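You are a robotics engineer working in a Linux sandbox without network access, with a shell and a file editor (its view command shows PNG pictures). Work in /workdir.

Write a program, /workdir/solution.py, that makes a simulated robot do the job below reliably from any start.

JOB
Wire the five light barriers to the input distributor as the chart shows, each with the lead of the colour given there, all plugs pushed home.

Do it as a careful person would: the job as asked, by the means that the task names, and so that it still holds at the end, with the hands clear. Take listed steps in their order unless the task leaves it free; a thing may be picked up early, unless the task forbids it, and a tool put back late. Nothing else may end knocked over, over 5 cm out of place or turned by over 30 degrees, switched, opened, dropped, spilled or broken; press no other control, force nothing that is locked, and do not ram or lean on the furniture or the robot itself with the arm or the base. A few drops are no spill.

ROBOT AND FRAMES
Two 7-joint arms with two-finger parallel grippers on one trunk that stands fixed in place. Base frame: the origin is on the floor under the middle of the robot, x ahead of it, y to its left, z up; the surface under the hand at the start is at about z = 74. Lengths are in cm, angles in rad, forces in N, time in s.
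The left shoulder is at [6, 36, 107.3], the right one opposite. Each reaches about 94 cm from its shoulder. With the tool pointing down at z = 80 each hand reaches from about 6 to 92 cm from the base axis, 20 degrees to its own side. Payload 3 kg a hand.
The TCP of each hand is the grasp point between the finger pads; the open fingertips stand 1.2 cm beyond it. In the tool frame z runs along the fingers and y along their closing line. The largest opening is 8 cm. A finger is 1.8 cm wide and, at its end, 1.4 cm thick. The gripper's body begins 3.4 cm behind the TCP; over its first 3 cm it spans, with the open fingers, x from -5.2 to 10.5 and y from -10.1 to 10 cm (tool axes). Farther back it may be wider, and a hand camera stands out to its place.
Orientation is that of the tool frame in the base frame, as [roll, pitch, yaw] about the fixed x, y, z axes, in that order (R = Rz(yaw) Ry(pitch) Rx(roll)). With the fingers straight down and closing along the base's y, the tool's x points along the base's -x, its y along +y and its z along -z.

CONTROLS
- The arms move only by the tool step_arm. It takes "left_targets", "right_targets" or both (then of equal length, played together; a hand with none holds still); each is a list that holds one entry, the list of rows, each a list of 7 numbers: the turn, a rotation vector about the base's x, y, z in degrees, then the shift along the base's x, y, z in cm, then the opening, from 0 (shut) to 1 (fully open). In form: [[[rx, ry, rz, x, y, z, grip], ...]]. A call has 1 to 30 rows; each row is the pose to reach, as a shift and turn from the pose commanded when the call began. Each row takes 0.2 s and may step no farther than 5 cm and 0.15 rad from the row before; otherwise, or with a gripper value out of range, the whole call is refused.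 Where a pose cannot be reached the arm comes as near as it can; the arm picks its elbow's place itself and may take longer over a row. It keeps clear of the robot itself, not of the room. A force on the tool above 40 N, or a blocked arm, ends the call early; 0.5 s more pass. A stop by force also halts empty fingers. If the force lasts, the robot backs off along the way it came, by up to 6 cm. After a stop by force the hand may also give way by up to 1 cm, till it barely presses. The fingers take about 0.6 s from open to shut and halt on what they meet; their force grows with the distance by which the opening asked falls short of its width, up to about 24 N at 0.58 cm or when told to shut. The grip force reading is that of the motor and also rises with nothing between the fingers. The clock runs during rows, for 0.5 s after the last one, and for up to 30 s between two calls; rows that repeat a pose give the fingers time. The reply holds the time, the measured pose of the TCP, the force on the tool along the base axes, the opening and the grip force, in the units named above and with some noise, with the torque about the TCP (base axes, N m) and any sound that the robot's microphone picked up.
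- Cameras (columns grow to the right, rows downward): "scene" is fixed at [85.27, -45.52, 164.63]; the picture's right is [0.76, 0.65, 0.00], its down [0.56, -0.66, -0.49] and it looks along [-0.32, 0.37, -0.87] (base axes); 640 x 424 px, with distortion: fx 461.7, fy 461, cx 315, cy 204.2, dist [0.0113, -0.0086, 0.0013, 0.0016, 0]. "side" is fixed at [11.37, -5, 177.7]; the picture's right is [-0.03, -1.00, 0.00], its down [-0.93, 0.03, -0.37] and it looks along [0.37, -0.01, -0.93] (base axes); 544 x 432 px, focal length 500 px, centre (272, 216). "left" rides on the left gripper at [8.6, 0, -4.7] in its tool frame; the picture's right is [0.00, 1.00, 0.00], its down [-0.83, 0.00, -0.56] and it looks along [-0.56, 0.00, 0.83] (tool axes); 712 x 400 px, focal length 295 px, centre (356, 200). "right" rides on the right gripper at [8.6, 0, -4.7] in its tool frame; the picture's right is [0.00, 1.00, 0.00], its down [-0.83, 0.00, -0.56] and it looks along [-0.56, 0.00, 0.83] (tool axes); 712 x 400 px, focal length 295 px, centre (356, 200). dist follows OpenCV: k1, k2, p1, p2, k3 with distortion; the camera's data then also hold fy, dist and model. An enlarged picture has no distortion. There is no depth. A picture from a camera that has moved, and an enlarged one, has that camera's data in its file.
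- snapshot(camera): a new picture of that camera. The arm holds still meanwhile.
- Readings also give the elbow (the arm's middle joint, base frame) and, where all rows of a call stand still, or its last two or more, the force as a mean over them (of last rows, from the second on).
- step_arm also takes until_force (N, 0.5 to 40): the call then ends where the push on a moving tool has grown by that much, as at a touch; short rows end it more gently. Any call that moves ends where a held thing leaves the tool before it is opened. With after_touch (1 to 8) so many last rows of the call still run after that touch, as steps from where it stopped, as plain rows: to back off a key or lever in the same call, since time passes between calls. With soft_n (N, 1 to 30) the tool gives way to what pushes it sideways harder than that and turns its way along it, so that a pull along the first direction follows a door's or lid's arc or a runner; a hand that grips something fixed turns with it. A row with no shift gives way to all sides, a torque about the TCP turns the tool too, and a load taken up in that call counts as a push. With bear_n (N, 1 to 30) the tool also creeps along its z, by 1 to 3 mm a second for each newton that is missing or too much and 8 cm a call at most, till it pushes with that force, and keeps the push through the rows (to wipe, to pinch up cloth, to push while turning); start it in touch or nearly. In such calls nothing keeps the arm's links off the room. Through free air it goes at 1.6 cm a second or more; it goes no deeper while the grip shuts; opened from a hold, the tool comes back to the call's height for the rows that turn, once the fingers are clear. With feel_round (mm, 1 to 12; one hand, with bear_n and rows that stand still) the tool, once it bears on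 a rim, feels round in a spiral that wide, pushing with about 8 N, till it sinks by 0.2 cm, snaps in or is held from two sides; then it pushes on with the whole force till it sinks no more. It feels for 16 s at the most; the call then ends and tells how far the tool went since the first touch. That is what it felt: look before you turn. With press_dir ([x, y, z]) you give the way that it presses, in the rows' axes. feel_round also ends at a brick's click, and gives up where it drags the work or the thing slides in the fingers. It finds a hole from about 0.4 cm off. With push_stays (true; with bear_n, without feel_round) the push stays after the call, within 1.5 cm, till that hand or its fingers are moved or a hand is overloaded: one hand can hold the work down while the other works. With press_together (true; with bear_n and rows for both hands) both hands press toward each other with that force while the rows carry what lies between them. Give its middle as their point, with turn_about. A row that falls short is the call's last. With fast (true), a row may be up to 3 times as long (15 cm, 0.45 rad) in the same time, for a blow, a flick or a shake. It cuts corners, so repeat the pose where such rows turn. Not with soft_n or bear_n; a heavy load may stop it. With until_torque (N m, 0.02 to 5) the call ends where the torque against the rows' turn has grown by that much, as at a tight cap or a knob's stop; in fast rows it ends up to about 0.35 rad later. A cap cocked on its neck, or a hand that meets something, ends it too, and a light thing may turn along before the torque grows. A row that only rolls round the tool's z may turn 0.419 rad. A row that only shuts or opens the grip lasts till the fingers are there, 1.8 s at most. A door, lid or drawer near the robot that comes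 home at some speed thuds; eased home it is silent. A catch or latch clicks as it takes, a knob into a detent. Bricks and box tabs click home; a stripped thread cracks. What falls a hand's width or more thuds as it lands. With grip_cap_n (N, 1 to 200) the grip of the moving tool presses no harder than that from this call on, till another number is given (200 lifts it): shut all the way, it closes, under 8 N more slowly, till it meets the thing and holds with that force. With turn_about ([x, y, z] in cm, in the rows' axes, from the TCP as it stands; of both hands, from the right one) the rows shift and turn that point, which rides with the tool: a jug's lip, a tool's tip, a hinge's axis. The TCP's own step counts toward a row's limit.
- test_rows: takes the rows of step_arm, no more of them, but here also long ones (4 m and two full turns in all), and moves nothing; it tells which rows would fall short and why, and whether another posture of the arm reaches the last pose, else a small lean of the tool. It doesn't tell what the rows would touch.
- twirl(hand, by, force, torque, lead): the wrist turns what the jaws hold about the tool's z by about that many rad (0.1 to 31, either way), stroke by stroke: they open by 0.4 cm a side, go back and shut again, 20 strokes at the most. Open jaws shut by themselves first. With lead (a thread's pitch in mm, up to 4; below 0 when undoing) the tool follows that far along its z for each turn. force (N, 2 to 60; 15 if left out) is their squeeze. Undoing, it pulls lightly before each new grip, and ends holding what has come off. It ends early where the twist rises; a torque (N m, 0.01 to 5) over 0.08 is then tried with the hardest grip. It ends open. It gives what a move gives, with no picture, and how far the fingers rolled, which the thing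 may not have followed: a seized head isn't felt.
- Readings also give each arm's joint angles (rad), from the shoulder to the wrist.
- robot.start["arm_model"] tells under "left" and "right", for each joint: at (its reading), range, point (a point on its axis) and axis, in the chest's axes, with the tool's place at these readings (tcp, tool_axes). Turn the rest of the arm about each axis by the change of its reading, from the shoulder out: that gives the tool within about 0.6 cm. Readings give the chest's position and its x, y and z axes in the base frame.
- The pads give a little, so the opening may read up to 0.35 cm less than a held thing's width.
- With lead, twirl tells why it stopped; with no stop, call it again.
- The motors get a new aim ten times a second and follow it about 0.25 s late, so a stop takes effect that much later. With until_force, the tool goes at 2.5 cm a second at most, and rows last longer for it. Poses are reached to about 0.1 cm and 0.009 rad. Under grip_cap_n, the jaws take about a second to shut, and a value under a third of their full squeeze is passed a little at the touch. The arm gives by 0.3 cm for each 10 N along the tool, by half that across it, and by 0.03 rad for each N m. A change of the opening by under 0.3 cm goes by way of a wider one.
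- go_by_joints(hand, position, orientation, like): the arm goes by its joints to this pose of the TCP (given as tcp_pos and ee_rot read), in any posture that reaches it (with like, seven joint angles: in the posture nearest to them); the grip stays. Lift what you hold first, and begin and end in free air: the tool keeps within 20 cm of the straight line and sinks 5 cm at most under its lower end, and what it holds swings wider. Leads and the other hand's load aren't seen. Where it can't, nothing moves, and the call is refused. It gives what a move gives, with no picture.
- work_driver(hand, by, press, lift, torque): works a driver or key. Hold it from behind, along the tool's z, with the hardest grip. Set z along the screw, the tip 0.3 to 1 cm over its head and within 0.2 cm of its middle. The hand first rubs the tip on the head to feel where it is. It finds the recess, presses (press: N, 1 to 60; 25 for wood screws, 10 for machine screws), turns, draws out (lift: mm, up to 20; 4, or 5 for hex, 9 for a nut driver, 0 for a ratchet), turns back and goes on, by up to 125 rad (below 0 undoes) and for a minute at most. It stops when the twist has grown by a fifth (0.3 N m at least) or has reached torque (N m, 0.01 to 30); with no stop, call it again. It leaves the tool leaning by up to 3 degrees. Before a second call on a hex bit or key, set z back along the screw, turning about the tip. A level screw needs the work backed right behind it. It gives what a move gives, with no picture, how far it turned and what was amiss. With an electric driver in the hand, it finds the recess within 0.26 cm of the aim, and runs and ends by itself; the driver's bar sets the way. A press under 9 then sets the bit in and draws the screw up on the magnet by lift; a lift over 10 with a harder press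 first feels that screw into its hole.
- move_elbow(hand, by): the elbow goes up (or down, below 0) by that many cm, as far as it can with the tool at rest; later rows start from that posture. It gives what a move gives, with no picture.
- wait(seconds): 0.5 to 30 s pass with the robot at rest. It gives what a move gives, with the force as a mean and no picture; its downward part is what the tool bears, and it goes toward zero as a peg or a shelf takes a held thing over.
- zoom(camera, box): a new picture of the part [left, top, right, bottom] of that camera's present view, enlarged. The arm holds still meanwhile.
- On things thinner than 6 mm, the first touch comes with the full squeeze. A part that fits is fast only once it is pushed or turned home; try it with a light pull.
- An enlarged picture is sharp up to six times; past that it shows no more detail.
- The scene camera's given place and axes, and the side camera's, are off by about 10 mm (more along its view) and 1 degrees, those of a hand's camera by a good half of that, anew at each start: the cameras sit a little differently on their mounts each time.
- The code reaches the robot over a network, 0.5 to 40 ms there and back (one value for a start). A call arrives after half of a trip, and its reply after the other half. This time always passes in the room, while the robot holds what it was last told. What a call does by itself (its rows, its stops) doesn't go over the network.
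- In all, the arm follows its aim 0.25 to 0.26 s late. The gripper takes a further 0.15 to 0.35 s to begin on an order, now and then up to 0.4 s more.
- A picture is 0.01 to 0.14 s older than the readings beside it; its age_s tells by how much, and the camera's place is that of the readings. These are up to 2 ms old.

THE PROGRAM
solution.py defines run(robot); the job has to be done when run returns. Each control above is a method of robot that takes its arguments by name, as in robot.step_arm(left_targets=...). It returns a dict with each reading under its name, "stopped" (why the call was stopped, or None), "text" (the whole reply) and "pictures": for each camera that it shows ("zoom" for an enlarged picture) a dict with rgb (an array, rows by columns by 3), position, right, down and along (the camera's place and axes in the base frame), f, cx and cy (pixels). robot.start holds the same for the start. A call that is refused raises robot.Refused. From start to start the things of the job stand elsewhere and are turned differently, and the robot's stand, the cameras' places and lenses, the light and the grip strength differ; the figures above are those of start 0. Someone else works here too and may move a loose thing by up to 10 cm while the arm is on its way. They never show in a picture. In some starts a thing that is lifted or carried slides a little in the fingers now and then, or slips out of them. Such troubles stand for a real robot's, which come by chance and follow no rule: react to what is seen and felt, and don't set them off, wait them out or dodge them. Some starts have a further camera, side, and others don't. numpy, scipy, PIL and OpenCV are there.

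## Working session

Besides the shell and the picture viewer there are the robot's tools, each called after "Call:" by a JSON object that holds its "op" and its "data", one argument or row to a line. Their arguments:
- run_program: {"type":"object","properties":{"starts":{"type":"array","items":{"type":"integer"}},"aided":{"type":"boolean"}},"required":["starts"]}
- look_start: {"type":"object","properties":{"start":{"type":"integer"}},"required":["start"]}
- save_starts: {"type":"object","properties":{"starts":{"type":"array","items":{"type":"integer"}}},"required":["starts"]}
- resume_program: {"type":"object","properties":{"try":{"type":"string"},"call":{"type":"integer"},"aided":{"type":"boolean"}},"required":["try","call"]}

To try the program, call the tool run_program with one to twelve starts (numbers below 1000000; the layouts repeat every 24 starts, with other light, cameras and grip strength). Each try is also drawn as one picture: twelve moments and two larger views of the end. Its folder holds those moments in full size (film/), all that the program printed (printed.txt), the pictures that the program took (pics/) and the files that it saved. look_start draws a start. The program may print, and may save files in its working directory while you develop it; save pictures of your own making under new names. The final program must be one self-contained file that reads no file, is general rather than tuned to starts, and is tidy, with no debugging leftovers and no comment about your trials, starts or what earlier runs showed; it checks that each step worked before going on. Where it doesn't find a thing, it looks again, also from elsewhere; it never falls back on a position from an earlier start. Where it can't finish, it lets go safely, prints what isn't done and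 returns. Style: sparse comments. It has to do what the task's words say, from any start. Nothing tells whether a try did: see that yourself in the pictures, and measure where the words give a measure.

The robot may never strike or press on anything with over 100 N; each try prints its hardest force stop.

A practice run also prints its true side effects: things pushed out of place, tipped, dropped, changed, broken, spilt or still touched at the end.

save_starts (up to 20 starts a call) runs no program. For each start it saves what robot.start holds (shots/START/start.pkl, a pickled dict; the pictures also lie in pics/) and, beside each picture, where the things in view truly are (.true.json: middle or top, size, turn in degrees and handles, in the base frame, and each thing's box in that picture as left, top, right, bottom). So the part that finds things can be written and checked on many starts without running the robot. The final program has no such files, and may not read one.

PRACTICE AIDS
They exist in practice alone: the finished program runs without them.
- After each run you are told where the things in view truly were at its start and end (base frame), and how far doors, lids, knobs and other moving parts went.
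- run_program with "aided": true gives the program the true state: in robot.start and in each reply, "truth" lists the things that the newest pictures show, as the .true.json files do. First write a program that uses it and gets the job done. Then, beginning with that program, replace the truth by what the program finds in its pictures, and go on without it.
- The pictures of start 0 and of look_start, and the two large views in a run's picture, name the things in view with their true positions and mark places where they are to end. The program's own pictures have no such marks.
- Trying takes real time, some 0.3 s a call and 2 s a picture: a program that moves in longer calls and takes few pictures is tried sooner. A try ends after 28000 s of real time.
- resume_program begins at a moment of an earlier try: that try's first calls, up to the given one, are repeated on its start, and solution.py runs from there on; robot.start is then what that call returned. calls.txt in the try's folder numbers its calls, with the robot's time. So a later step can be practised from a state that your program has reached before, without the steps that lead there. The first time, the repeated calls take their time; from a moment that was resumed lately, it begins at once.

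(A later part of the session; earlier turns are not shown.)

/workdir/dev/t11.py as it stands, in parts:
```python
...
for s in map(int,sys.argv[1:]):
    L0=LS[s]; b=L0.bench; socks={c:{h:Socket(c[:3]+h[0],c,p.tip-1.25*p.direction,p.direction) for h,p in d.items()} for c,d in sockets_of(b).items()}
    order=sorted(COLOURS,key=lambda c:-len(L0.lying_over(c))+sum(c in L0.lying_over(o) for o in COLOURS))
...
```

View /workdir/view/m.png

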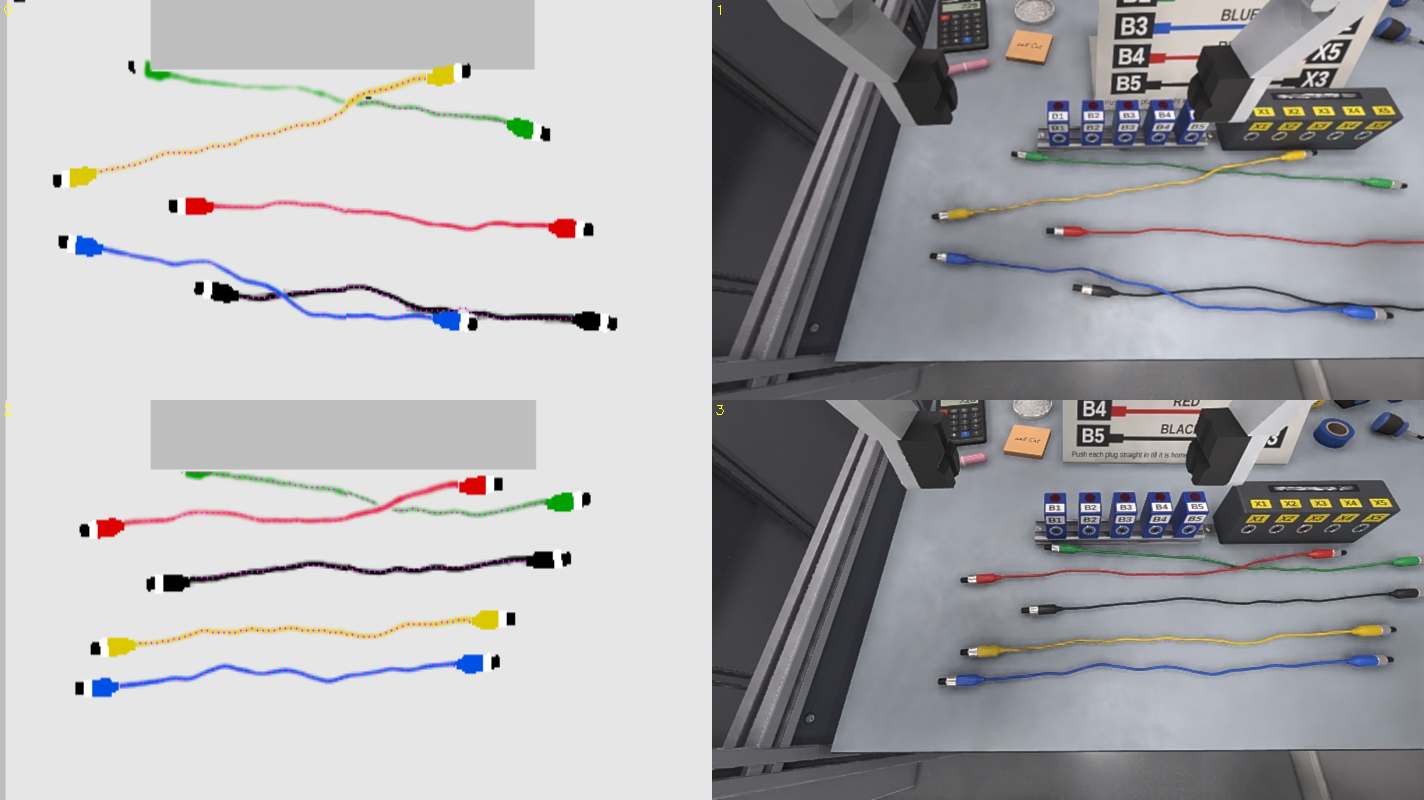

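```bash
cd /workdir; sed -i 's/L0=LS\[s\]; b=L0.bench;/L0=LS[s]; L0.guess_missing(); b=L0.bench;/' dev/t11.py; (python3 dev/t11.py 4 5 6 7 8 9 10 11 12 13 > /tmp/a.txt 2>&1; cp view/m.png view/ma.png) & sleep 2; sed 's#view/m.png#view/mb.png#' dev/t11.py > /tmp/t11b.py; python3 /tmp/t11b.py 14 15 16 17 18 19 20 21 22 23 > /tmp/b.txt 2>&1; wait; cat /tmp/a.txt /tmp/b.txt
```

```text
START 4 12s 
   2.1 blue/right/lay (-25 -15 1) s3.7 k0 p0 r0 d0.96 c1.7 to (-20 -22 2) -92
   3.0 red/left/lay (-14 22 1) s3.7 k0 p0 r0 d0.68 c0.0 to (-14 26 2) 88
   3.9 yellow/left/spread (-11 39 1) s3.5 k0 p0 r0 d0.68 c0.1 tow (-15 15 36)>(-27 38 36) rest (-12 7 1) => [-24.  25.] [-22. -28.]
   1.7 green/right/lay (-6 -25 1) s3.0 k-10 p4 r0 d0.68 c1.3 to (-12 -24 2) -99
 grer13 blur13 blul12 yelr13 yell11 blar12 blal11 grel14 redl14 redr12
START 5 17s 
   1.0 yellow/left/lay (-10 17 1) s4.1 k-32 p-5 r-4 d0.82 c6.5 to (-20 24 2) 99
   1.0 red/right/lay (-5 -27 1) s3.4 k20 p4 r0 d0.68 c1.2 to (-16 -30 2) -95
   3.1 blue/right/lay (-26 -31 1) s3.7 k0 p0 r0 d0.68 c0.0 to (-24 -31 2) -90
   3.6 green/left/spread (-6 31 1) s3.5 k0 p0 r0 d0.68 c0.1 tow (-19 20 20)>(-23 34 20) rest (-12 -10 1) => [-17.  30.] [-18. -24.]
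 blul12 blur12 grer14 grel12 yelr14 blar14 blal13 redl15 redr12 yell11
START 6 17s 
   2.8 blue/right/lay (-26 -17 1) s3.7 k10 p0 r0 d0.68 c0.4 to (-24 -28 2) -93
   3.8 green/right/spread (-9 -37 1) s3.5 k0 p0 r0 d0.68 c0.1 tow (-19 -20 28)>(-26 -38 28) rest (-12 -1 1) => [-18. -31.] [-17.  22.]
   3.8 yellow/left/spread (-13 36 1) s3.5 k0 p0 r0 d0.68 c0.1 tow (-19 18 28)>(-27 38 28) rest (-12 1 1) => [-24.  36.] [-25. -18.]
   8.1 black/left/lay (-27 30 1) s3.7 k0 p0 r0 d0.96 c1.8 to (-19 31 2) 88
 yelr13 yell13 blar13 blur12 blul12 blal13 redl14 redr12 grer13 grel11
START 7 16s 
   2.6 black/left/lay (-19 19 1) s3.7 k0 p0 r0 d0.96 c1.4 to (-21 28 2) 91
   3.5 blue/right/lay (-11 -20 1) s3.7 k0 p0 r0 d0.96 c1.4 to (-24 -22 2) -89
   3.9 green/right/spread (-17 -30 1) s3.5 k20 p0 r0 d0.68 c0.9 tow (-18 -14 28)>(-27 -36 28) rest (-13 1 1) => [-14. -27.] [-13.  27.]
   4.2 red/right/spread (-7 -39 1) s3.5 k0 p0 r0 d0.68 c0.1 tow (-15 -15 36)>(-26 -38 36) rest (-11 -7 1) => [-23. -31.] [-19.  22.]
 blur13 blul13 yelr13 yell13 redl14 redr12 blal13 blar11 grer14 grel12
START 8 16s 
   2.8 black/right/lay (-9 -28 1) s3.7 k-10 p0 r0 d0.68 c0.4 to (-12 -28 2) -91
   2.8 yellow/right/lay (-15 -20 1) s3.7 k0 p0 r0 d0.68 c0.0 to (-16 -25 2) -89
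   3.2 blue/right/lay (-19 -18 1) s3.7 k0 p0 r0 d0.68 c0.0 to (-21 -20 2) -90
   4.2 red/left/spread (-6 35 1) s3.5 k0 p0 r0 d0.68 c0.1 tow (-15 11 36)>(-27 38 36) rest (-13 7 1) => [-24.  24.] [-24. -30.]
   3.9 green/right/spread (-4 -31 1) s3.5 k0 p0 r0 d0.68 c0.1 tow (-13 -3 36)>(-27 -36 36) rest (-14 -5 1) => [-19. -31.] [-19.  22.]
 redl13 redr12 blur13 blul12 blal14 blar12 yelr14 yell11 grer13 grel11
START 9 18s 
   1.0 red/left/lay (-10 13 1) s3.7 k-32 p0 r0 d0.68 c1.3 to (-8 32 2) 79
   3.7 green/right/spread (-4 -38 1) s3.5 k0 p0 r0 d0.68 c0.1 tow (-20 -20 28)>(-27 -38 28) rest (-12 -1 1) => [-25. -18.] [-20.  36.]
   7.4 yellow/left/lay (-16 17 1) s3.7 k0 p0 r0 d0.96 c1.8 to (-17 28 2) 92
   7.5 black/left/spread (-13 25 1) s3.5 k0 p0 r0 d0.68 c0.1 tow (-25 11 28)>(-25 18 28) rest (-23 -22 1) => [-13.  25.] [-11. -28.]
   4.2 blue/left/lay (-26 26 1) s3.7 k-20 p0 r0 d0.68 c0.8 to (-24 29 2) 93
 blal14 blar12 grel14 grer11 blul12 blur12 redl15 redr11 yelr14 yell11
START 10 11s 
   3.6 red/left/lay (-4 26 1) s3.5 k20 p24 r0 d0.82 c2.8 to (-13 27 2) 90
   3.8 green/right/spread (-10 -38 1) s3.5 k0 p0 r0 d0.68 c0.1 tow (-20 -21 28)>(-25 -38 28) rest (-14 0 1) => [-14. -22.] [-9. 31.]
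 blur12 blul12 blal12 blar11 grel15 grer11 redl14 redr12 yelr14 yell11
START 11 16s 
   2.5 yellow/right/lay (-16 -17 1) s3.7 k0 p0 r0 d0.96 c1.4 to (-22 -20 2) -102
   2.5 black/left/lay (-20 15 1) s3.7 k-10 p0 r0 d0.68 c0.4 to (-18 23 2) 91
   3.3 red/right/spread (-8 -38 1) s3.5 k0 p0 r0 d0.68 c0.1 tow (-23 -25 20)>(-27 -36 20) rest (-13 7 1) => [-13. -27.] [-14.  27.]
   4.0 green/right/spread (-3 -30 1) s3.5 k0 p0 r0 d0.68 c0.1 tow (-19 -17 20)>(-27 -38 20) rest (-11 4 1) => [-24. -31.] [-23.  22.]
 grer12 grel11 blul13 blur12 blal13 blar12 redl14 redr12 yelr13 yell12
START 12 16s 
   2.0 black/right/lay (-17 -33 1) s3.7 k0 p0 r0 d0.68 c0.0 to (-22 -34 2) -91
   2.1 red/right/lay (-2 -36 1) s3.7 k0 p0 r0 d0.68 c0.0 to (-13 -37 2) -91
   1.3 red/left/lay (-12 16 1) s3.7 k0 p0 r0 d0.68 c0.0 to (-13 26 2) 90
   3.2 yellow/right/lay (-17 -21 1) s3.7 k0 p0 r0 d0.68 c0.0 to (-18 -23 2) -91
   3.8 green/right/spread (-6 -38 1) s3.5 k0 p0 r0 d0.68 c0.1 tow (-18 -14 36)>(-27 -38 36) rest (-15 -6 1) => [ -9. -31.] [-15.  22.]
 blur12 blul11 blal13 blar12 yelr13 yell16 grer15 grel11 redl14 redr12
START 13 15s 
   2.4 black/left/lay (-14 27 1) s3.7 k0 p0 r0 d0.96 c1.4 to (-20 29 2) 93
   2.2 yellow/right/lay (-15 -19 1) s3.7 k10 p0 r0 d0.96 c2.0 to (-13 -26 2) -88
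   4.2 green/left/spread (-0 31 1) s3.5 k180 p-12 r0 d0.68 c1.1 tow (-20 10 36)>(-27 32 36) rest (-16 -0 1) => [-17.  22.] [-21. -31.]
   4.0 red/right/spread (-5 -35 1) s3.5 k0 p0 r0 d0.68 c0.1 tow (-20 -17 28)>(-27 -34 28) rest (-12 3 1) => [-25. -28.] [-25.  25.]
 redl13 redr12 blur13 blul13 yelr14 yell13 grer14 grel11 blal13 blar11
START 14 16s 
   3.1 black/left/lay (-11 26 1) s3.7 k0 p0 r0 d0.68 c0.0 to (-12 28 2) 82
   3.7 red/left/lay (-5 26 1) s2.7 k-160 p-12 r0 d0.68 c2.5 to (-22 27 2) -81
   3.8 green/left/spread (-1 34 1) s3.5 k180 p0 r0 d0.68 c0.6 tow (-19 15 28)>(-27 36 28) rest (-13 -1 1) => [-16.  23.] [-22. -29.]
   3.6 yellow/right/spread (-8 -38 1) s3.5 k0 p0 r0 d0.68 c0.1 tow (-17 -14 36)>(-27 -36 36) rest (-13 -5 1) => [-12. -22.] [-7. 31.]
 blur13 blul13 yelr13 blar14 blal12 grer13 grel11 redl13 redr12 yell13
START 15 16s 
   1.9 red/left/lay (-13 19 1) s3.7 k-10 p-9 r0 d0.68 c4.8 to (-17 26 2) 92
   3.7 yellow/left/spread (-16 37 1) s3.5 k0 p0 r0 d0.68 c0.1 tow (-17 14 36)>(-27 34 36) rest (-12 3 1) => [-20.  22.] [-23. -31.]
   3.5 green/right/spread (-11 -37 1) s3.5 k0 p0 r0 d0.68 c0.1 tow (-21 -20 28)>(-27 -36 28) rest (-13 1 1) => [-12. -24.] [-13.  30.]
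   8.2 black/right/lay (-19 -16 1) s3.7 k0 p0 r0 d0.68 c0.0 to (-19 -19 2) -99
 blur12 blul12 grer13 grel12 yelr14 yell11 redl14 redr13 blar12 blal13
START 16 21s 
   1.6 red/right/lay (-1 -33 1) s3.7 k0 p0 r0 d0.68 c0.0 to (-12 -34 2) -89
   2.5 yellow/right/lay (-15 -19 1) s3.7 k0 p0 r0 d0.68 c0.0 to (-19 -22 2) -90
   2.5 red/left/lay (-13 19 1) s3.7 k-10 p0 r0 d0.96 c1.8 to (-16 28 2) 94
   3.0 blue/right/lay (-27 -21 1) s3.7 k0 p0 r0 d0.68 c0.0 to (-24 -22 2) -90
   3.9 green/left/spread (-12 34 1) s3.5 k0 p0 r0 d0.68 c0.1 tow (-14 11 36)>(-24 38 36) rest (-12 6 1) => [-22.  24.] [-22. -30.]
   4.6 black/right/spread (-9 -28 1) s1.1 k0 p0 r0 d0.68 c1.8 tow (-20 -13 28)>(-27 -32 28) rest (-12 7 1) => [-16. -28.] [-12.  25.]
 blur13 blul11 grer13 grel11 yelr13 blal15 blar12 yell13 redl14 redr12
START 17 13s 
   1.7 green/left/lay (-8 31 1) s3.7 k0 p0 r0 d0.68 c0.0 to (-20 32 2) 88
   2.5 black/left/lay (-19 18 1) s3.7 k0 p0 r0 d0.96 c1.4 to (-17 25 2) 92
   2.8 green/right/lay (-22 -19 1) s3.7 k-20 p0 r0 d0.68 c2.8 to (-22 -23 2) -92
   3.0 red/left/lay (-12 21 1) s3.7 k0 p0 r0 d0.96 c1.5 to (-15 20 2) 99
   8.1 yellow/left/lay (-13 32 1) s3.7 k0 p0 r0 d0.68 c0.0 to (-11 31 2) 82
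 blur12 redl14 redr13 blul13 blal13 blar12 yelr13 yell12 grel13 grer11
START 18 11s 
   2.3 yellow/right/lay (-16 -22 1) s3.7 k0 p0 r0 d0.96 c1.4 to (-20 -26 2) -94
   2.7 red/right/lay (-10 -24 1) s3.0 k-20 p4 r0 d0.68 c2.0 to (-13 -27 2) -92
   4.0 green/left/spread (-5 29 1) s3.5 k0 p12 r0 d0.68 c0.6 tow (-16 5 36)>(-27 34 36) rest (-15 2 1) => [-14.  22.] [ -9. -31.]
 blal13 blur12 blul13 blar13 yelr13 grer17 grel11 yell12 redl14 redr12
START 19 19s 
   3.0 blue/right/lay (-25 -21 1) s3.7 k10 p0 r0 d0.96 c1.9 to (-24 -26 2) -95
   4.6 green/right/spread (-2 -29 1) s3.5 k180 p0 r-6 d0.82 c1.5 tow (-17 -6 36)>(-27 -34 36) rest (-15 -2 1) => [-13. -22.] [-8. 31.]
   7.1 red/left/lay (-13 14 1) s4.1 k0 p0 r0 d0.68 c0.4 to (-12 20 2) 79
   1.0 yellow/left/lay (-16 16 1) s3.7 k0 p0 r0 d0.68 c0.0 to (-15 29 2) 87
 blur13 blul11 
   7.0 black/right/lay (-19 -28 1) s1.9 k0 p0 r0 d0.68 c1.3 to (-25 -37 2) -92
 blal13 blar13 yelr14 redl14 yell13 redr15 grel15 grer11
START 20 15s 
   3.6 yellow/left/spread (-16 34 1) s3.5 k0 p0 r0 d0.68 c0.1 tow (-16 14 36)>(-27 38 36) rest (-13 7 1) => [-23.  34.] [-22. -19.]
   3.6 green/left/spread (-9 33 1) s3.5 k0 p0 r0 d0.68 c0.1 tow (-18 16 28)>(-27 38 28) rest (-12 1 1) => [-16.  27.] [-17. -27.]
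   7.4 red/right/lay (1 -31 1) s3.5 k180 p0 r0 d0.68 c0.7 to (-6 -31 2) 96
 redl12 redr13 grer13 grel12 yell13 yelr11 blur12 blul12 blal13 blar12
START 21 11s 
   3.4 green/left/spread (-4 30 1) s3.5 k0 p0 r0 d0.68 c0.1 tow (-21 18 20)>(-27 36 20) rest (-13 -7 1) => [-18.  25.] [-12. -28.]
   3.6 red/right/spread (-6 -34 1) s3.5 k0 p0 r0 d0.68 c0.1 tow (-19 -15 28)>(-27 -34 28) rest (-12 3 1) => [-23. -33.] [-20.  21.]
   5.2 blue/right/lay (-26 -16 1) s3.7 k10 p0 r0 d0.68 c0.6 to (-24 -22 2) -92
 redr13 redl11 blal13 blar12 blur12 blul12 grel13 grer12 yelr12 yell12
START 22 15s 
   1.5 yellow/left/lay (-18 17 1) s3.7 k0 p0 r0 d0.96 c1.5 to (-16 25 2) 91
   2.6 blue/right/lay (-20 -37 1) s3.7 k0 p0 r0 d0.68 c0.0 to (-24 -37 2) -88
   2.7 red/left/lay (-12 18 1) s3.7 k0 p0 r0 d0.68 c0.1 to (-22 20 2) 103
   3.9 green/left/spread (-2 32 1) s3.5 k0 p0 r-6 d0.82 c1.0 tow (-19 20 20)>(-24 38 20) rest (-12 -5 1) => [-12.  31.] [-18. -22.]
   7.1 black/right/lay (-20 -26 1) s1.9 k0 p0 r0 d0.68 c1.3 to (-21 -28 2) -91
 blal13 blar12 blur14 blul10 grer14 grel12 yelr14 yell12 redl13 redr13
START 23 13s 
   2.6 blue/right/lay (-27 -25 1) s3.7 k0 p0 r0 d0.68 c0.0 to (-12 -32 2) -77
   4.0 red/left/spread (-1 33 1) s3.5 k180 p0 r0 d0.68 c0.6 tow (-16 13 36)>(-27 36 36) rest (-12 5 1) => [-22.  34.] [-24. -19.]
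   3.6 green/right/spread (-4 -33 1) s3.5 k0 p0 r0 d0.68 c0.1 tow (-15 -10 36)>(-25 -36 36) rest (-13 -4 1) => [-12. -24.] [-12.  30.]
 blar13 blal12 grer13 grel12 redl14 redr10 blul13 blur12 yelr13 yell11
```

View /workdir/view/mb.png

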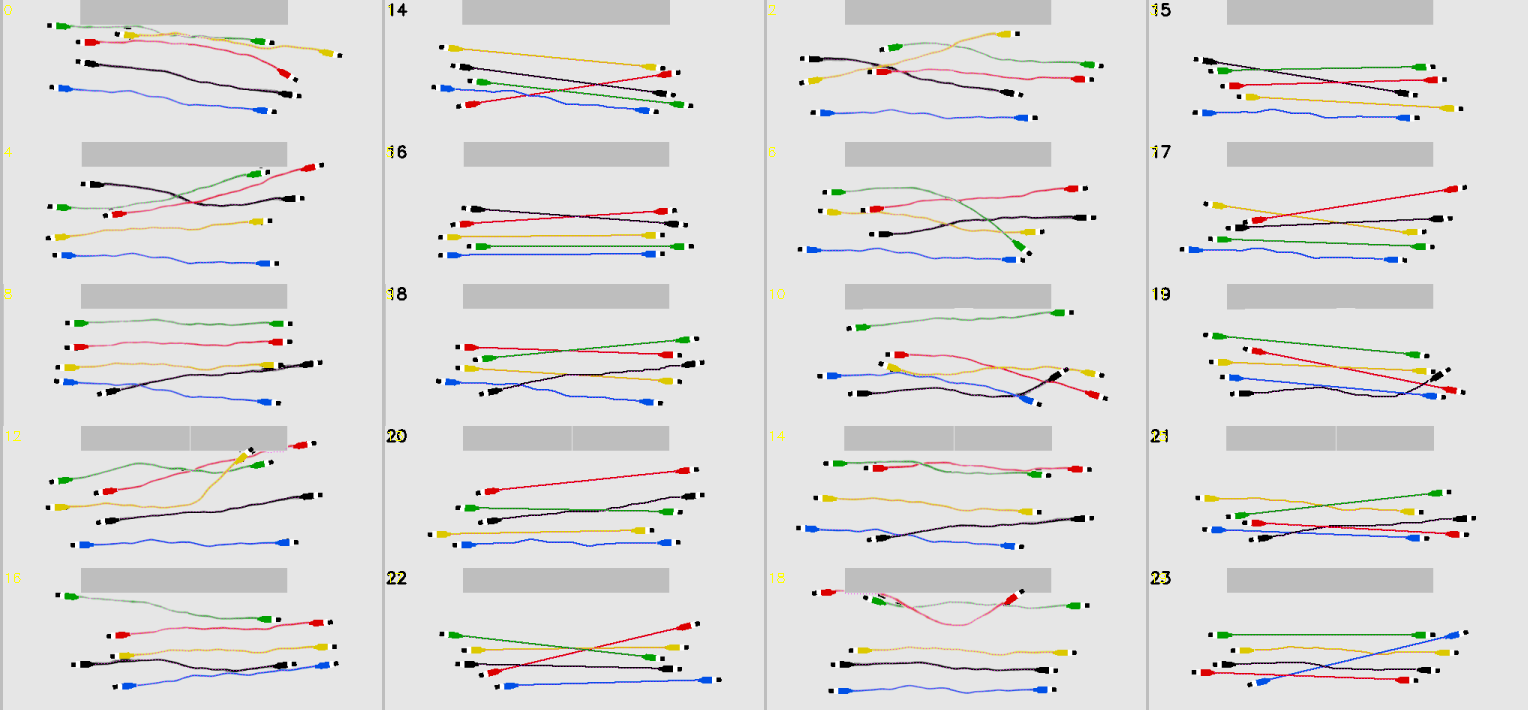

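Call:
{"op": "run_program", "data": {
  "starts": [24,29,31,32]
}}

```text
start 24: the program ran to its end; ended at 1292 s after 671 calls; force stops 0; side effects: none; picture: runs/017_start24/film.png
truly, at the start (base frame, cm): yellow lead middle [49.6, -2.3, 74.4]; yellow plug middle [49.5, 24.9, 74.7], turned 3.0 degrees; yellow plug middle [48.2, -29.6, 74.7], turned -178.0 degrees; green lead middle [60.8, -14.4, 74.3]; green plug middle [59.2, 13.2, 74.7], turned -3.0 degrees; green plug middle [63.3, -41.9, 74.7], turned -178.0 degrees; blue lead middle [40.1, -14.9, 74.3]; blue plug middle [39.7, 12.7, 74.7], turned 0.0 degrees; blue plug middle [40.2, -42.6, 74.7], turned -180.0 degrees; red lead middle [62.6, 4.7, 74.3]; red plug middle [62.8, 32.4, 74.7], turned 179.0 degrees; red plug middle [62.5, -22.9, 74.7], turned -3.0 degrees; black lead middle [50.2, -8.5, 74.3]; black plug middle [45.5, 18.7, 74.7], turned 9.0 degrees; black plug middle [53.8, -35.8, 74.7], turned -171.0 degrees; wiring chart middle [86.1, -2.7, 87.3], turned -91.0 degrees
truly, at the end (base frame, cm): yellow lead middle [52.5, -0.2, 76.0]; yellow plug middle [63.7, 19.0, 78.2], turned -91.0 degrees; yellow plug middle [63.6, -14.2, 78.2], turned 90.0 degrees; green lead middle [52.3, -4.3, 76.3]; green plug middle [63.6, 14.0, 78.2], turned 94.0 degrees; green plug middle [63.6, -22.6, 78.1], turned -96.0 degrees; blue lead middle [49.6, -2.7, 75.8]; blue plug middle [63.6, 9.0, 78.2], turned -86.0 degrees; blue plug middle [63.6, -10.0, 78.2], turned -97.0 degrees; red lead middle [51.5, -10.3, 75.7]; red plug middle [63.6, 4.0, 78.2], turned -88.0 degrees; red plug middle [63.6, -26.8, 78.2], turned -90.0 degrees; black lead middle [50.7, -7.9, 75.8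]; black plug middle [63.6, -1.0, 78.2], turned -90.0 degrees; black plug middle [63.6, -18.4, 78.2], turned -90.0 degrees
om (-22.4 28.3 19.4)
STEP 12.5 blue/left/seat B3 (-22.9 28.6 0.8) s3.7 k0 p0 r0 d0.96 c1.6
   push #483 True sank 1.13 off [ 0.09  0.07 -0.03] w 1.32 pitch 0.0
SURVEY #489 t=920 bla(-12,-30,-79|0.73) bla(-19,22,97|0.69) gre(-24,-21,-90|0.81) gre(-25,32,90|0.78) red(-7,-32,-96|0.77) yel(-15,-27,-90|0.84) yel(-16,27,89|0.81) 
   close #492 (-7.2 -31.7 0.8) from (-7.2 -32.3 20.1)
   close #495 (-24.6 32.5 0.8) from (-24.1 32.2 19.5)
STEP 13.6 red/right/seat X5 (-7.1 -31.8 0.8) s3.7 k0 p0 r0 d0.96 c1.4
   push #514 True sank 1.24 off [-0.21 -0.07  0.16] w 1.32 pitch 0.0
SURVEY #519 t=982 bla(-12,-30,-80|0.73) bla(-19,22,97|0.68) gre(-24,-21,-90|0.81) gre(-25,33,90|0.79) yel(-16,-27,-89|0.84) yel(-16,27,89|0.83) 
   close #522 (-24.7 32.5 0.8) from (-24.1 32.2 19.3)
STEP 13.8 green/left/seat B2 (-24.7 32.5 0.8) s3.7 k0 p0 r0 d0.96 c1.4
   push #541 True sank 1.19 off [ 0.01 -0.02  0.1 ] w 1.33 pitch 0.0
SURVEY #546 t=1036 bla(-12,-30,-80|0.75) bla(-19,22,97|0.67) gre(-24,-22,-86|0.81) yel(-16,-27,-89|0.85) yel(-16,27,89|0.82) 
   close #549 (-24.3 -22.4 0.8) from (-24.3 -23.1 20.0)
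STEP 10.8 green/right/seat X4 (-24.3 -22.4 0.8) s3.7 k0 p0 r0 d0.96 c1.4
   push #564 True sank 1.13 off [-0.1  -0.06  0.1 ] w 1.32 pitch 0.0
SURVEY #569 t=1082 bla(-12,-30,-79|0.73) bla(-19,22,97|0.67) yel(-16,-27,-90|0.85) yel(-16,27,89|0.82) 
   close #572 (-15.6 -26.7 0.8) from (-15.6 -27.3 20.0)
STEP 14.1 yellow/right/seat X2 (-15.6 -26.8 0.8) s3.7 k0 p0 r0 d0.96 c1.4
   push #586 True sank 1.30 off [-0.08  0.    0.15] w 1.35 pitch 0.0
SURVEY #591 t=1132 bla(-12,-30,-80|0.75) bla(-19,22,97|0.63) yel(-16,25,105|0.82) 
   close #594 (-19.1 22.3 0.8) from (-18.6 21.9 19.5)
STEP 15.0 black/left/seat B5 (-19.1 22.3 0.8) s4.1 k-20 p0 r0 d0.68 c1.1
   push #610 True sank 1.17 off [-0.03 -0.03  0.07] w 1.34 pitch 0.0
SURVEY #615 t=1186 bla(-13,-28,-84|0.74) yel(-16,26,109|0.82) 
   close #618 (-16.3 25.6 0.8) from (-15.6 25.3 19.5)
   close #621 (-13.1 -28.2 0.8) from (-13.2 -28.8 19.9)
STEP 13.6 black/right/seat X3 (-12.9 -28.3 0.8) s3.7 k0 p0 r0 d0.68 c0.0
   push #639 True sank 1.28 off [-0.08 -0.05  0.14] w 1.35 pitch 0.0
SURVEY #644 t=1244 yel(-16,26,101|0.81) 
   close #647 (-16.2 25.6 0.8) from (-15.7 25.2 19.5)
STEP 11.8 yellow/left/seat B1 (-16.2 25.6 0.8) s3.0 k-10 p0 r0 d0.68 c0.9
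   push #665 True sank 1.13 off [0.01 0.01 0.05] w 1.33 pitch 0.0
GAPS #670 B1 0.09 B2 0.01 B3 0.03 B4 -0.01 B5 0.01 X2 0.05 X4 0.05 X1 -0.01 X5 0.01 X3 -0.01 | least q 0.48
All ten plugs are home.

start 29: the program ran to its end; ended at 805 s after 442 calls; force stops 0; side effects: none; picture: runs/017_start29/film.png
truly, at the start (base frame, cm): yellow lead middle [64.4, -9.8, 74.3]; yellow plug middle [65.4, 17.8, 74.7], turned -9.0 degrees; yellow plug middle [65.1, -37.4, 74.7], turned 179.0 degrees; green lead middle [67.6, 4.9, 74.3]; green plug middle [69.5, 32.4, 74.7], turned -8.0 degrees; green plug middle [66.2, -22.5, 74.7], turned -175.0 degrees; blue lead middle [49.9, -3.7, 74.3]; blue plug middle [50.6, 23.9, 74.7], turned -2.0 degrees; blue plug middle [48.8, -31.3, 74.7], turned 178.0 degrees; red lead middle [69.4, -1.6, 74.4]; red plug middle [63.2, 25.0, 74.7], turned 5.0 degrees; red plug middle [69.6, -27.6, 74.7], turned 152.0 degrees; black lead middle [58.1, 8.1, 74.3]; black plug middle [60.8, 35.6, 74.7], turned -6.0 degrees; black plug middle [55.1, -19.4, 74.7], turned 174.0 degrees
truly, at the end (base frame, cm): yellow lead middle [61.8, 5.5, 76.1]; yellow plug middle [73.6, 24.0, 78.2], turned -89.0 degrees; yellow plug middle [73.6, -9.2, 78.2], turned -92.0 degrees; green lead middle [62.5, 0.4, 75.7]; green plug middle [73.6, 19.0, 78.2], turned -89.0 degrees; green plug middle [73.6, -17.6, 78.2], turned -89.0 degrees; blue lead middle [59.7, 2.1, 75.9]; blue plug middle [73.6, 14.0, 78.2], turned -91.0 degrees; blue plug middle [73.6, -5.0, 78.2], turned 85.0 degrees; red lead middle [63.2, -3.2, 75.7]; red plug middle [73.6, 9.0, 78.2], turned -93.0 degrees; red plug middle [73.6, -21.8, 78.2], turned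 -90.0 degrees; black lead middle [61.1, -0.1, 75.9]; black plug middle [73.6, 4.0, 78.2], turned -91.0 degrees; black plug middle [73.6, -13.4, 78.2], turned -90.0 degrees
79) yel(-10,-30,-83|0.77) 
   close #234 (-23.9 -35.4 0.8) from (-24.2 -34.8 20.1)
   close #237 (-24.3 17.8 0.8) from (-24.4 18.1 20.4)
STEP 13.6 blue/right/seat X1 (-23.9 -35.5 0.8) s3.7 k0 p0 r0 d0.96 c1.4
   push #255 True sank 1.08 off [-0.01 -0.11  0.2 ] w 1.35 pitch 0.0
SURVEY #260 t=443 bla(-14,34,82|0.67) bla(-20,-19,-97|0.64) blu(-24,20,72|0.80) red(-15,-25,-95|0.78) red(-12,28,89|0.72) yel(-19,23,99|0.80) yel(-10,-30,-84|0.77) 
   close #263 (-24.1 20.1 0.8) from (-24.0 20.3 20.4)
STEP 10.8 blue/left/seat B3 (-24.1 20.0 0.8) s3.7 k0 p0 r0 d0.96 c1.4
   push #281 True sank 1.17 off [0.08 0.07 0.06] w 1.35 pitch 0.0
SURVEY #286 t=493 bla(-20,-19,-96|0.66) bla(-14,34,81|0.66) red(-15,-25,-94|0.80) red(-12,28,90|0.70) yel(-19,23,99|0.80) yel(-10,-30,-84|0.76) 
   close #289 (-19.8 -18.8 0.8) from (-20.1 -18.3 20.2)
STEP 12.5 black/right/seat X3 (-19.8 -18.7 0.8) s3.7 k0 p0 r0 d0.68 c0.4
   push #306 True sank 1.12 off [-0.17 -0.09  0.09] w 1.38 pitch 0.0
SURVEY #311 t=542 bla(-15,32,83|0.63) red(-15,-25,-95|0.78) red(-12,28,89|0.74) yel(-19,23,99|0.79) yel(-10,-30,-84|0.75) 
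   close #314 (-12.0 28.1 0.8) from (-12.2 28.3 20.3)
STEP 15.9 red/left/seat B4 (-12.0 28.1 0.8) s3.7 k0 p0 r0 d0.68 c0.7
   push #334 True sank 1.13 off [-0.01  0.05 -0.03] w 1.36 pitch 0.0
SURVEY #339 t=599 bla(-15,32,83|0.63) red(-16,-27,-95|0.79) yel(-19,23,100|0.79) yel(-10,-30,-83|0.75) 
   close #342 (-14.6 32.2 0.8) from (-14.7 32.4 20.4)
STEP 11.8 black/left/seat B5 (-14.6 32.2 0.8) s3.7 k0 p0 r0 d0.68 c0.0
   push #359 True sank 1.17 off [-0.06  0.06 -0.  ] w 1.36 pitch 0.0
SURVEY #364 t=657 red(-16,-27,-97|0.80) yel(-19,22,93|0.79) yel(-10,-30,-82|0.76) 
   close #367 (-16.4 -27.2 0.8) from (-16.7 -26.6 20.2)
STEP 12.0 red/right/seat X5 (-16.4 -27.1 0.8) s3.7 k0 p0 r0 d0.96 c1.4
   push #385 True sank 1.17 off [-0.06 -0.14  0.05] w 1.33 pitch 0.0
SURVEY #390 t=703 yel(-19,22,94|0.79) yel(-10,-30,-83|0.76) 
   close #393 (-10.3 -30.3 0.8) from (-10.4 -29.8 20.3)
STEP 14.5 yellow/right/seat X2 (-10.2 -30.3 0.8) s3.7 k0 p0 r0 d0.68 c0.0
   push #413 True sank 1.22 off [-0.1  -0.09 -0.  ] w 1.37 pitch 0.0
SURVEY #418 t=761 yel(-20,20,106|0.78) 
   close #421 (-20.2 20.5 0.8) from (-20.1 20.6 20.5)
STEP 11.4 yellow/left/seat B1 (-20.2 20.4 0.8) s4.1 k-32 p0 r0 d0.68 c1.6
   push #436 True sank 1.18 off [-0.68  0.01 -0.01] w 1.36 pitch 0.0
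GAPS #441 B1 0.03 B2 -0.01 B3 0.01 B4 0.01 B5 0.03 X2 -0.05 X4 -0.13 X1 -0.09 X5 -0.13 X3 -0.09 | least q 0.51
All ten plugs are home.

start 31: the program ran to its end; ended at 1306 s after 757 calls; force stops 0; side effects: none; picture: runs/017_start31/film.png
truly, at the start (base frame, cm): yellow lead middle [57.3, 6.8, 74.3]; yellow plug middle [58.2, 34.4, 74.7], turned -2.0 degrees; yellow plug middle [56.5, -20.8, 74.7], turned -180.0 degrees; green lead middle [64.2, -4.3, 74.4]; green plug middle [70.5, 22.6, 74.7], turned -20.0 degrees; green plug middle [57.5, -31.1, 74.7], turned 162.0 degrees; blue lead middle [56.0, 5.9, 74.4]; blue plug middle [50.3, 32.9, 74.7], turned -169.0 degrees; blue plug middle [64.1, -20.3, 74.7], turned 24.0 degrees; red lead middle [69.5, -12.0, 74.3]; red plug middle [73.4, 15.3, 74.7], turned 165.0 degrees; red plug middle [68.0, -39.7, 74.7], turned -3.0 degrees; black lead middle [54.6, -7.1, 74.3]; black plug middle [56.3, 20.5, 74.7], turned -12.0 degrees; black plug middle [54.9, -34.7, 74.7], turned -179.0 degrees
truly, at the end (base frame, cm): yellow lead middle [58.8, -4.0, 74.3]; yellow plug middle [56.8, 23.3, 74.8], turned 14.0 degrees; yellow plug middle [57.9, -31.5, 74.8], turned -179.0 degrees; green lead middle [61.4, 0.4, 74.3]; green plug middle [62.4, 28.0, 74.8], turned -3.0 degrees; green plug middle [61.2, -27.3, 74.8], turned 4.0 degrees; blue lead middle [52.4, 8.0, 74.4]; blue plug middle [52.0, 35.7, 74.8], turned 0.0 degrees; blue plug middle [51.8, -19.7, 74.7], turned 179.0 degrees; red lead middle [50.0, -9.9, 74.3]; red plug middle [50.1, 17.7, 74.8], turned -2.0 degrees; red plug middle [49.9, -37.6, 74.7], turned -179.0 degrees; black lead middle [53.1, 2.5, 74.4]; black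 plug middle [55.0, 29.9, 74.8], turned -9.0 degrees; black plug middle [54.5, -25.0, 74.8], turned -177.0 degrees
8 0.8) from (-13.9 26.8 21.1)
   close #610 (-25.2 -29.9 0.8) from (-25.4 -30.2 19.4)
STEP 2.1 red/right/lay  (-25.2 -29.9 0.8) s3.7 k0 p0 r0 d0.96 c1.4 to (-25.0 -36.8 1.8) -90
SURVEY #628 t=1087 bla(-20,29,85|0.69) bla(-20,-24,-87|0.65) blu(-23,-19,-91|0.81) blu(-23,34,90|0.81) gre(-12,-27,-88|0.78) gre(-14,27,90|0.73) red(-25,-37,-89|0.82) red(-25,16,87|0.75) yel(-18,-31,-90|0.84) yel(-17,22,87|0.78) 
   close #631 (-18.2 -31.0 0.8) from (-18.5 -31.2 19.4)
   close #634 (-12.0 -26.6 0.8) from (-12.2 -26.9 19.3)
STEP 2.5 green/right/lay  (-12.0 -26.6 0.8) s4.1 k0 p0 r0 d0.68 c0.3 to (-15.0 -25.9 1.5) -91
SURVEY #654 t=1131 bla(-20,29,85|0.71) bla(-20,-24,-87|0.67) blu(-23,-19,-91|0.82) blu(-23,34,90|0.80) gre(-15,-27,-92|0.82) gre(-14,27,89|0.76) red(-25,-37,-89|0.80) red(-25,16,87|0.75) yel(-18,-31,-90|0.84) yel(-17,22,88|0.78) 
   close #658 (-15.0 -26.7 0.8) from (-15.3 -26.9 19.4)
   close #662 (-17.3 22.5 0.8) from (-17.3 22.4 21.1)
STEP 2.9 yellow/left/lay  (-17.2 22.5 0.8) s3.7 k0 p0 r0 d0.68 c0.0 to (-16.0 32.3 1.5) 88
SURVEY #684 t=1182 bla(-20,29,85|0.75) bla(-20,-23,158|0.44) blu(-23,-19,-91|0.81) blu(-23,34,89|0.81) gre(-15,-27,-90|0.82) gre(-14,27,88|0.80) red(-25,-37,-89|0.81) red(-25,16,88|0.75) yel(-18,-21,-94|0.85) yel(-16,32,89|0.83) 
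   close #687 (-16.2 32.5 0.8) from (-16.1 32.4 21.2)
STEP 7.3 yellow/left/spread  (-16.2 32.5 0.8) s3.5 k0 p0 r0 d0.68 c0.1 tow (-20.5 21.9 20.0)>(-21.0 30.0 20.0) rest (-18.4 -14.9 0.8)
   close #701 (-18.4 -14.9 0.8) from (-18.7 -15.1 19.4)
   second (-18.1 -16.9 0.8) yaw -85 s3.5 k0 p0 r0 d0.96 c1.4
SURVEY #724 t=1249 bla(-21,-24,-87|0.70) bla(-20,29,81|0.67) blu(-23,-19,-90|0.82) blu(-23,34,89|0.81) gre(-13,-27,-93|0.82) gre(-13,27,88|0.72) red(-25,-37,-89|0.81) red(-25,16,87|0.75) yel(-11,-31,-82|0.80) yel(-18,22,98|0.80) 
   close #728 (-10.9 -31.0 0.8) from (-11.2 -31.2 19.4)
STEP 2.4 yellow/right/lay  (-10.9 -30.9 0.8) s3.0 k10 p0 r0 d0.68 c0.9 to (-17.0 -31.5 1.5) -89
SURVEY #749 t=1287 bla(-21,-24,-86|0.75) bla(-20,29,81|0.69) blu(-23,-19,-91|0.83) blu(-23,34,89|0.81) gre(-14,-27,-89|0.79) gre(-13,27,88|0.73) red(-25,-37,-89|0.80) red(-25,16,87|0.74) yel(-17,-31,-89|0.82) yel(-18,22,104|0.80) 
   close #752 (-25.1 -37.1 0.8) from (-25.5 -37.2 19.4)
   close #755 (-25.1 16.5 0.8) from (-25.1 16.3 21.2)
Stopped: .
Not done: yellow lead to B1, yellow lead to X2, green lead to B2, green lead to X4, blue lead to B3, blue lead to X1, red lead to B4, red lead to X5, black lead to B5, black lead to X3.

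start 32: the program ran to its end; ended at 1188 s after 618 calls; force stops 0; side effects: none; picture: runs/017_start32/film.png
truly, at the start (base frame, cm): yellow lead middle [58.9, 6.8, 74.3]; yellow plug middle [57.5, 34.4, 74.7], turned 3.0 degrees; yellow plug middle [60.0, -20.8, 74.7], turned -177.0 degrees; green lead middle [71.6, -4.1, 74.3]; green plug middle [74.2, 23.4, 74.7], turned -6.0 degrees; green plug middle [71.3, -31.7, 74.7], turned -175.0 degrees; blue lead middle [54.9, 9.1, 74.3]; blue plug middle [53.6, 36.7, 74.7], turned 2.0 degrees; blue plug middle [55.8, -18.5, 74.7], turned -178.0 degrees; red lead middle [70.3, 8.4, 74.4]; red plug middle [68.7, 36.0, 74.7], turned -176.0 degrees; red plug middle [72.8, -19.0, 74.7], turned 3.0 degrees; black lead middle [64.8, -1.2, 74.3]; black plug middle [63.6, 26.4, 74.7], turned 2.0 degrees; black plug middle [65.8, -28.8, 74.7], turned -178.0 degrees
truly, at the end (base frame, cm): yellow lead middle [61.9, 5.2, 76.1]; yellow plug middle [73.5, 23.9, 78.2], turned -90.0 degrees; yellow plug middle [73.6, -9.2, 78.2], turned -96.0 degrees; green lead middle [62.3, 0.8, 76.5]; green plug middle [73.6, 19.0, 78.2], turned -91.0 degrees; green plug middle [73.6, -17.6, 78.2], turned -87.0 degrees; blue lead middle [59.6, 2.4, 75.7]; blue plug middle [73.7, 14.0, 78.2], turned -89.0 degrees; blue plug middle [73.6, -5.0, 78.2], turned -91.0 degrees; red lead middle [62.5, -3.5, 76.0]; red plug middle [73.6, 9.0, 78.2], turned -90.0 degrees; red plug middle [73.6, -21.8, 78.2], turned 90.0 degrees; black lead middle [59.7, -1.7, 75.9]; black plug middle [73.6, 4.0, 78.2], turned -90.0 degrees; black plug middle [73.6, -13.4, 78.2], turned -79.0 degrees
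.58) gre(-24,21,90|0.82) gre(-24,-33,-90|0.80) red(-13,-22,-94|0.81) red(-10,32,69|0.78) yel(-17,24,90|0.85) yel(-16,-29,-87|0.83) 
   close #414 (-13.0 27.1 0.8) from (-12.8 27.0 19.0)
STEP 12.4 black/left/seat B5 (-13.1 27.1 0.8) s3.7 k0 p0 r0 d0.96 c1.4
   push #430 True sank 1.14 off [0.13 0.01 0.03] w 1.35 pitch 0.0
SURVEY #435 t=822 gre(-24,-33,-90|0.80) gre(-24,21,90|0.80) red(-14,-21,-94|0.83) red(-12,32,90|0.80) yel(-17,24,90|0.83) yel(-16,-29,-87|0.82) 
   close #438 (-23.6 -32.6 0.8) from (-23.9 -32.0 20.9)
   close #441 (-23.9 20.8 0.8) from (-23.7 20.7 18.9)
STEP 14.2 green/right/seat X4 (-23.6 -32.7 0.8) s3.7 k0 p0 r0 d0.96 c1.4
   push #461 True sank 1.18 off [-0.19 -0.1   0.1 ] w 1.33 pitch 0.0
SURVEY #466 t=881 gre(-24,20,85|0.79) red(-14,-21,-95|0.82) red(-12,32,89|0.80) yel(-17,24,90|0.83) yel(-16,-29,-86|0.82) 
   close #469 (-24.2 19.9 0.8) from (-23.9 19.7 19.0)
STEP 10.8 green/left/seat B2 (-24.2 19.9 0.8) s3.7 k0 p0 r0 d0.96 c1.3
   push #487 True sank 1.24 off [ 0.29 -0.02  0.08] w 1.3 pitch 0.0
SURVEY #492 t=930 red(-14,-22,-95|0.83) red(-12,32,91|0.80) yel(-17,24,89|0.84) yel(-16,-29,-86|0.84) 
   close #495 (-11.8 31.9 0.8) from (-11.5 31.7 19.0)
STEP 14.2 red/left/seat B4 (-11.8 31.9 0.8) s3.7 k0 p0 r0 d0.68 c0.0
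   push #515 True sank 1.11 off [-0.01 -0.04  0.08] w 1.36 pitch 0.0
SURVEY #520 t=990 red(-15,-20,-105|0.79) yel(-16,-29,-87|0.83) yel(-17,24,89|0.82) 
   close #523 (-15.0 -20.0 0.8) from (-15.0 -19.3 21.0)
STEP 8.0 red/right/lay  (-14.9 -19.9 0.8) s1.1 k180 p0 r0 d0.96 c3.7 to (-11.8 -30.4 1.8) 95
SURVEY #543 t=1031 red(-12,-28,-84|0.78) yel(-17,24,90|0.83) yel(-16,-30,-90|0.83) 
   close #546 (-16.1 -29.6 0.8) from (-16.3 -29.0 20.9)
STEP 15.5 yellow/right/seat X2 (-16.1 -29.6 0.8) s3.7 k0 p0 r0 d0.96 c1.4
   push #563 True sank 1.17 off [-0.12 -0.09  0.09] w 1.31 pitch 0.0
SURVEY #568 t=1082 red(-12,-28,-84|0.79) yel(-17,22,91|0.83) 
   close #571 (-17.4 21.9 0.8) from (-17.2 21.8 19.0)
STEP 12.5 yellow/left/seat B1 (-17.4 21.8 0.8) s4.1 k0 p0 r0 d0.68 c0.3
   push #587 True sank 1.02 off [-0.09 -0.28  0.19] w 1.32 pitch 0.0
SURVEY #592 t=1135 red(-12,-28,-82|0.79) 
   close #595 (-12.2 -27.5 0.8) from (-12.3 -26.8 20.9)
STEP 12.2 red/right/seat X5 (-12.1 -27.5 0.8) s3.7 k0 p0 r0 d0.68 c0.0
   lower #602 left -0.15
   push #612 True sank 1.33 off [-0.06 -0.11  0.16] w 1.32 pitch 0.0
GAPS #617 B1 0.13 B2 -0.01 B3 0.01 B4 0.03 B5 0.01 X2 0.07 X4 -0.01 X1 -0.01 X5 -0.01 X3 0.01 | least q 0.55
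All ten plugs are home.
```

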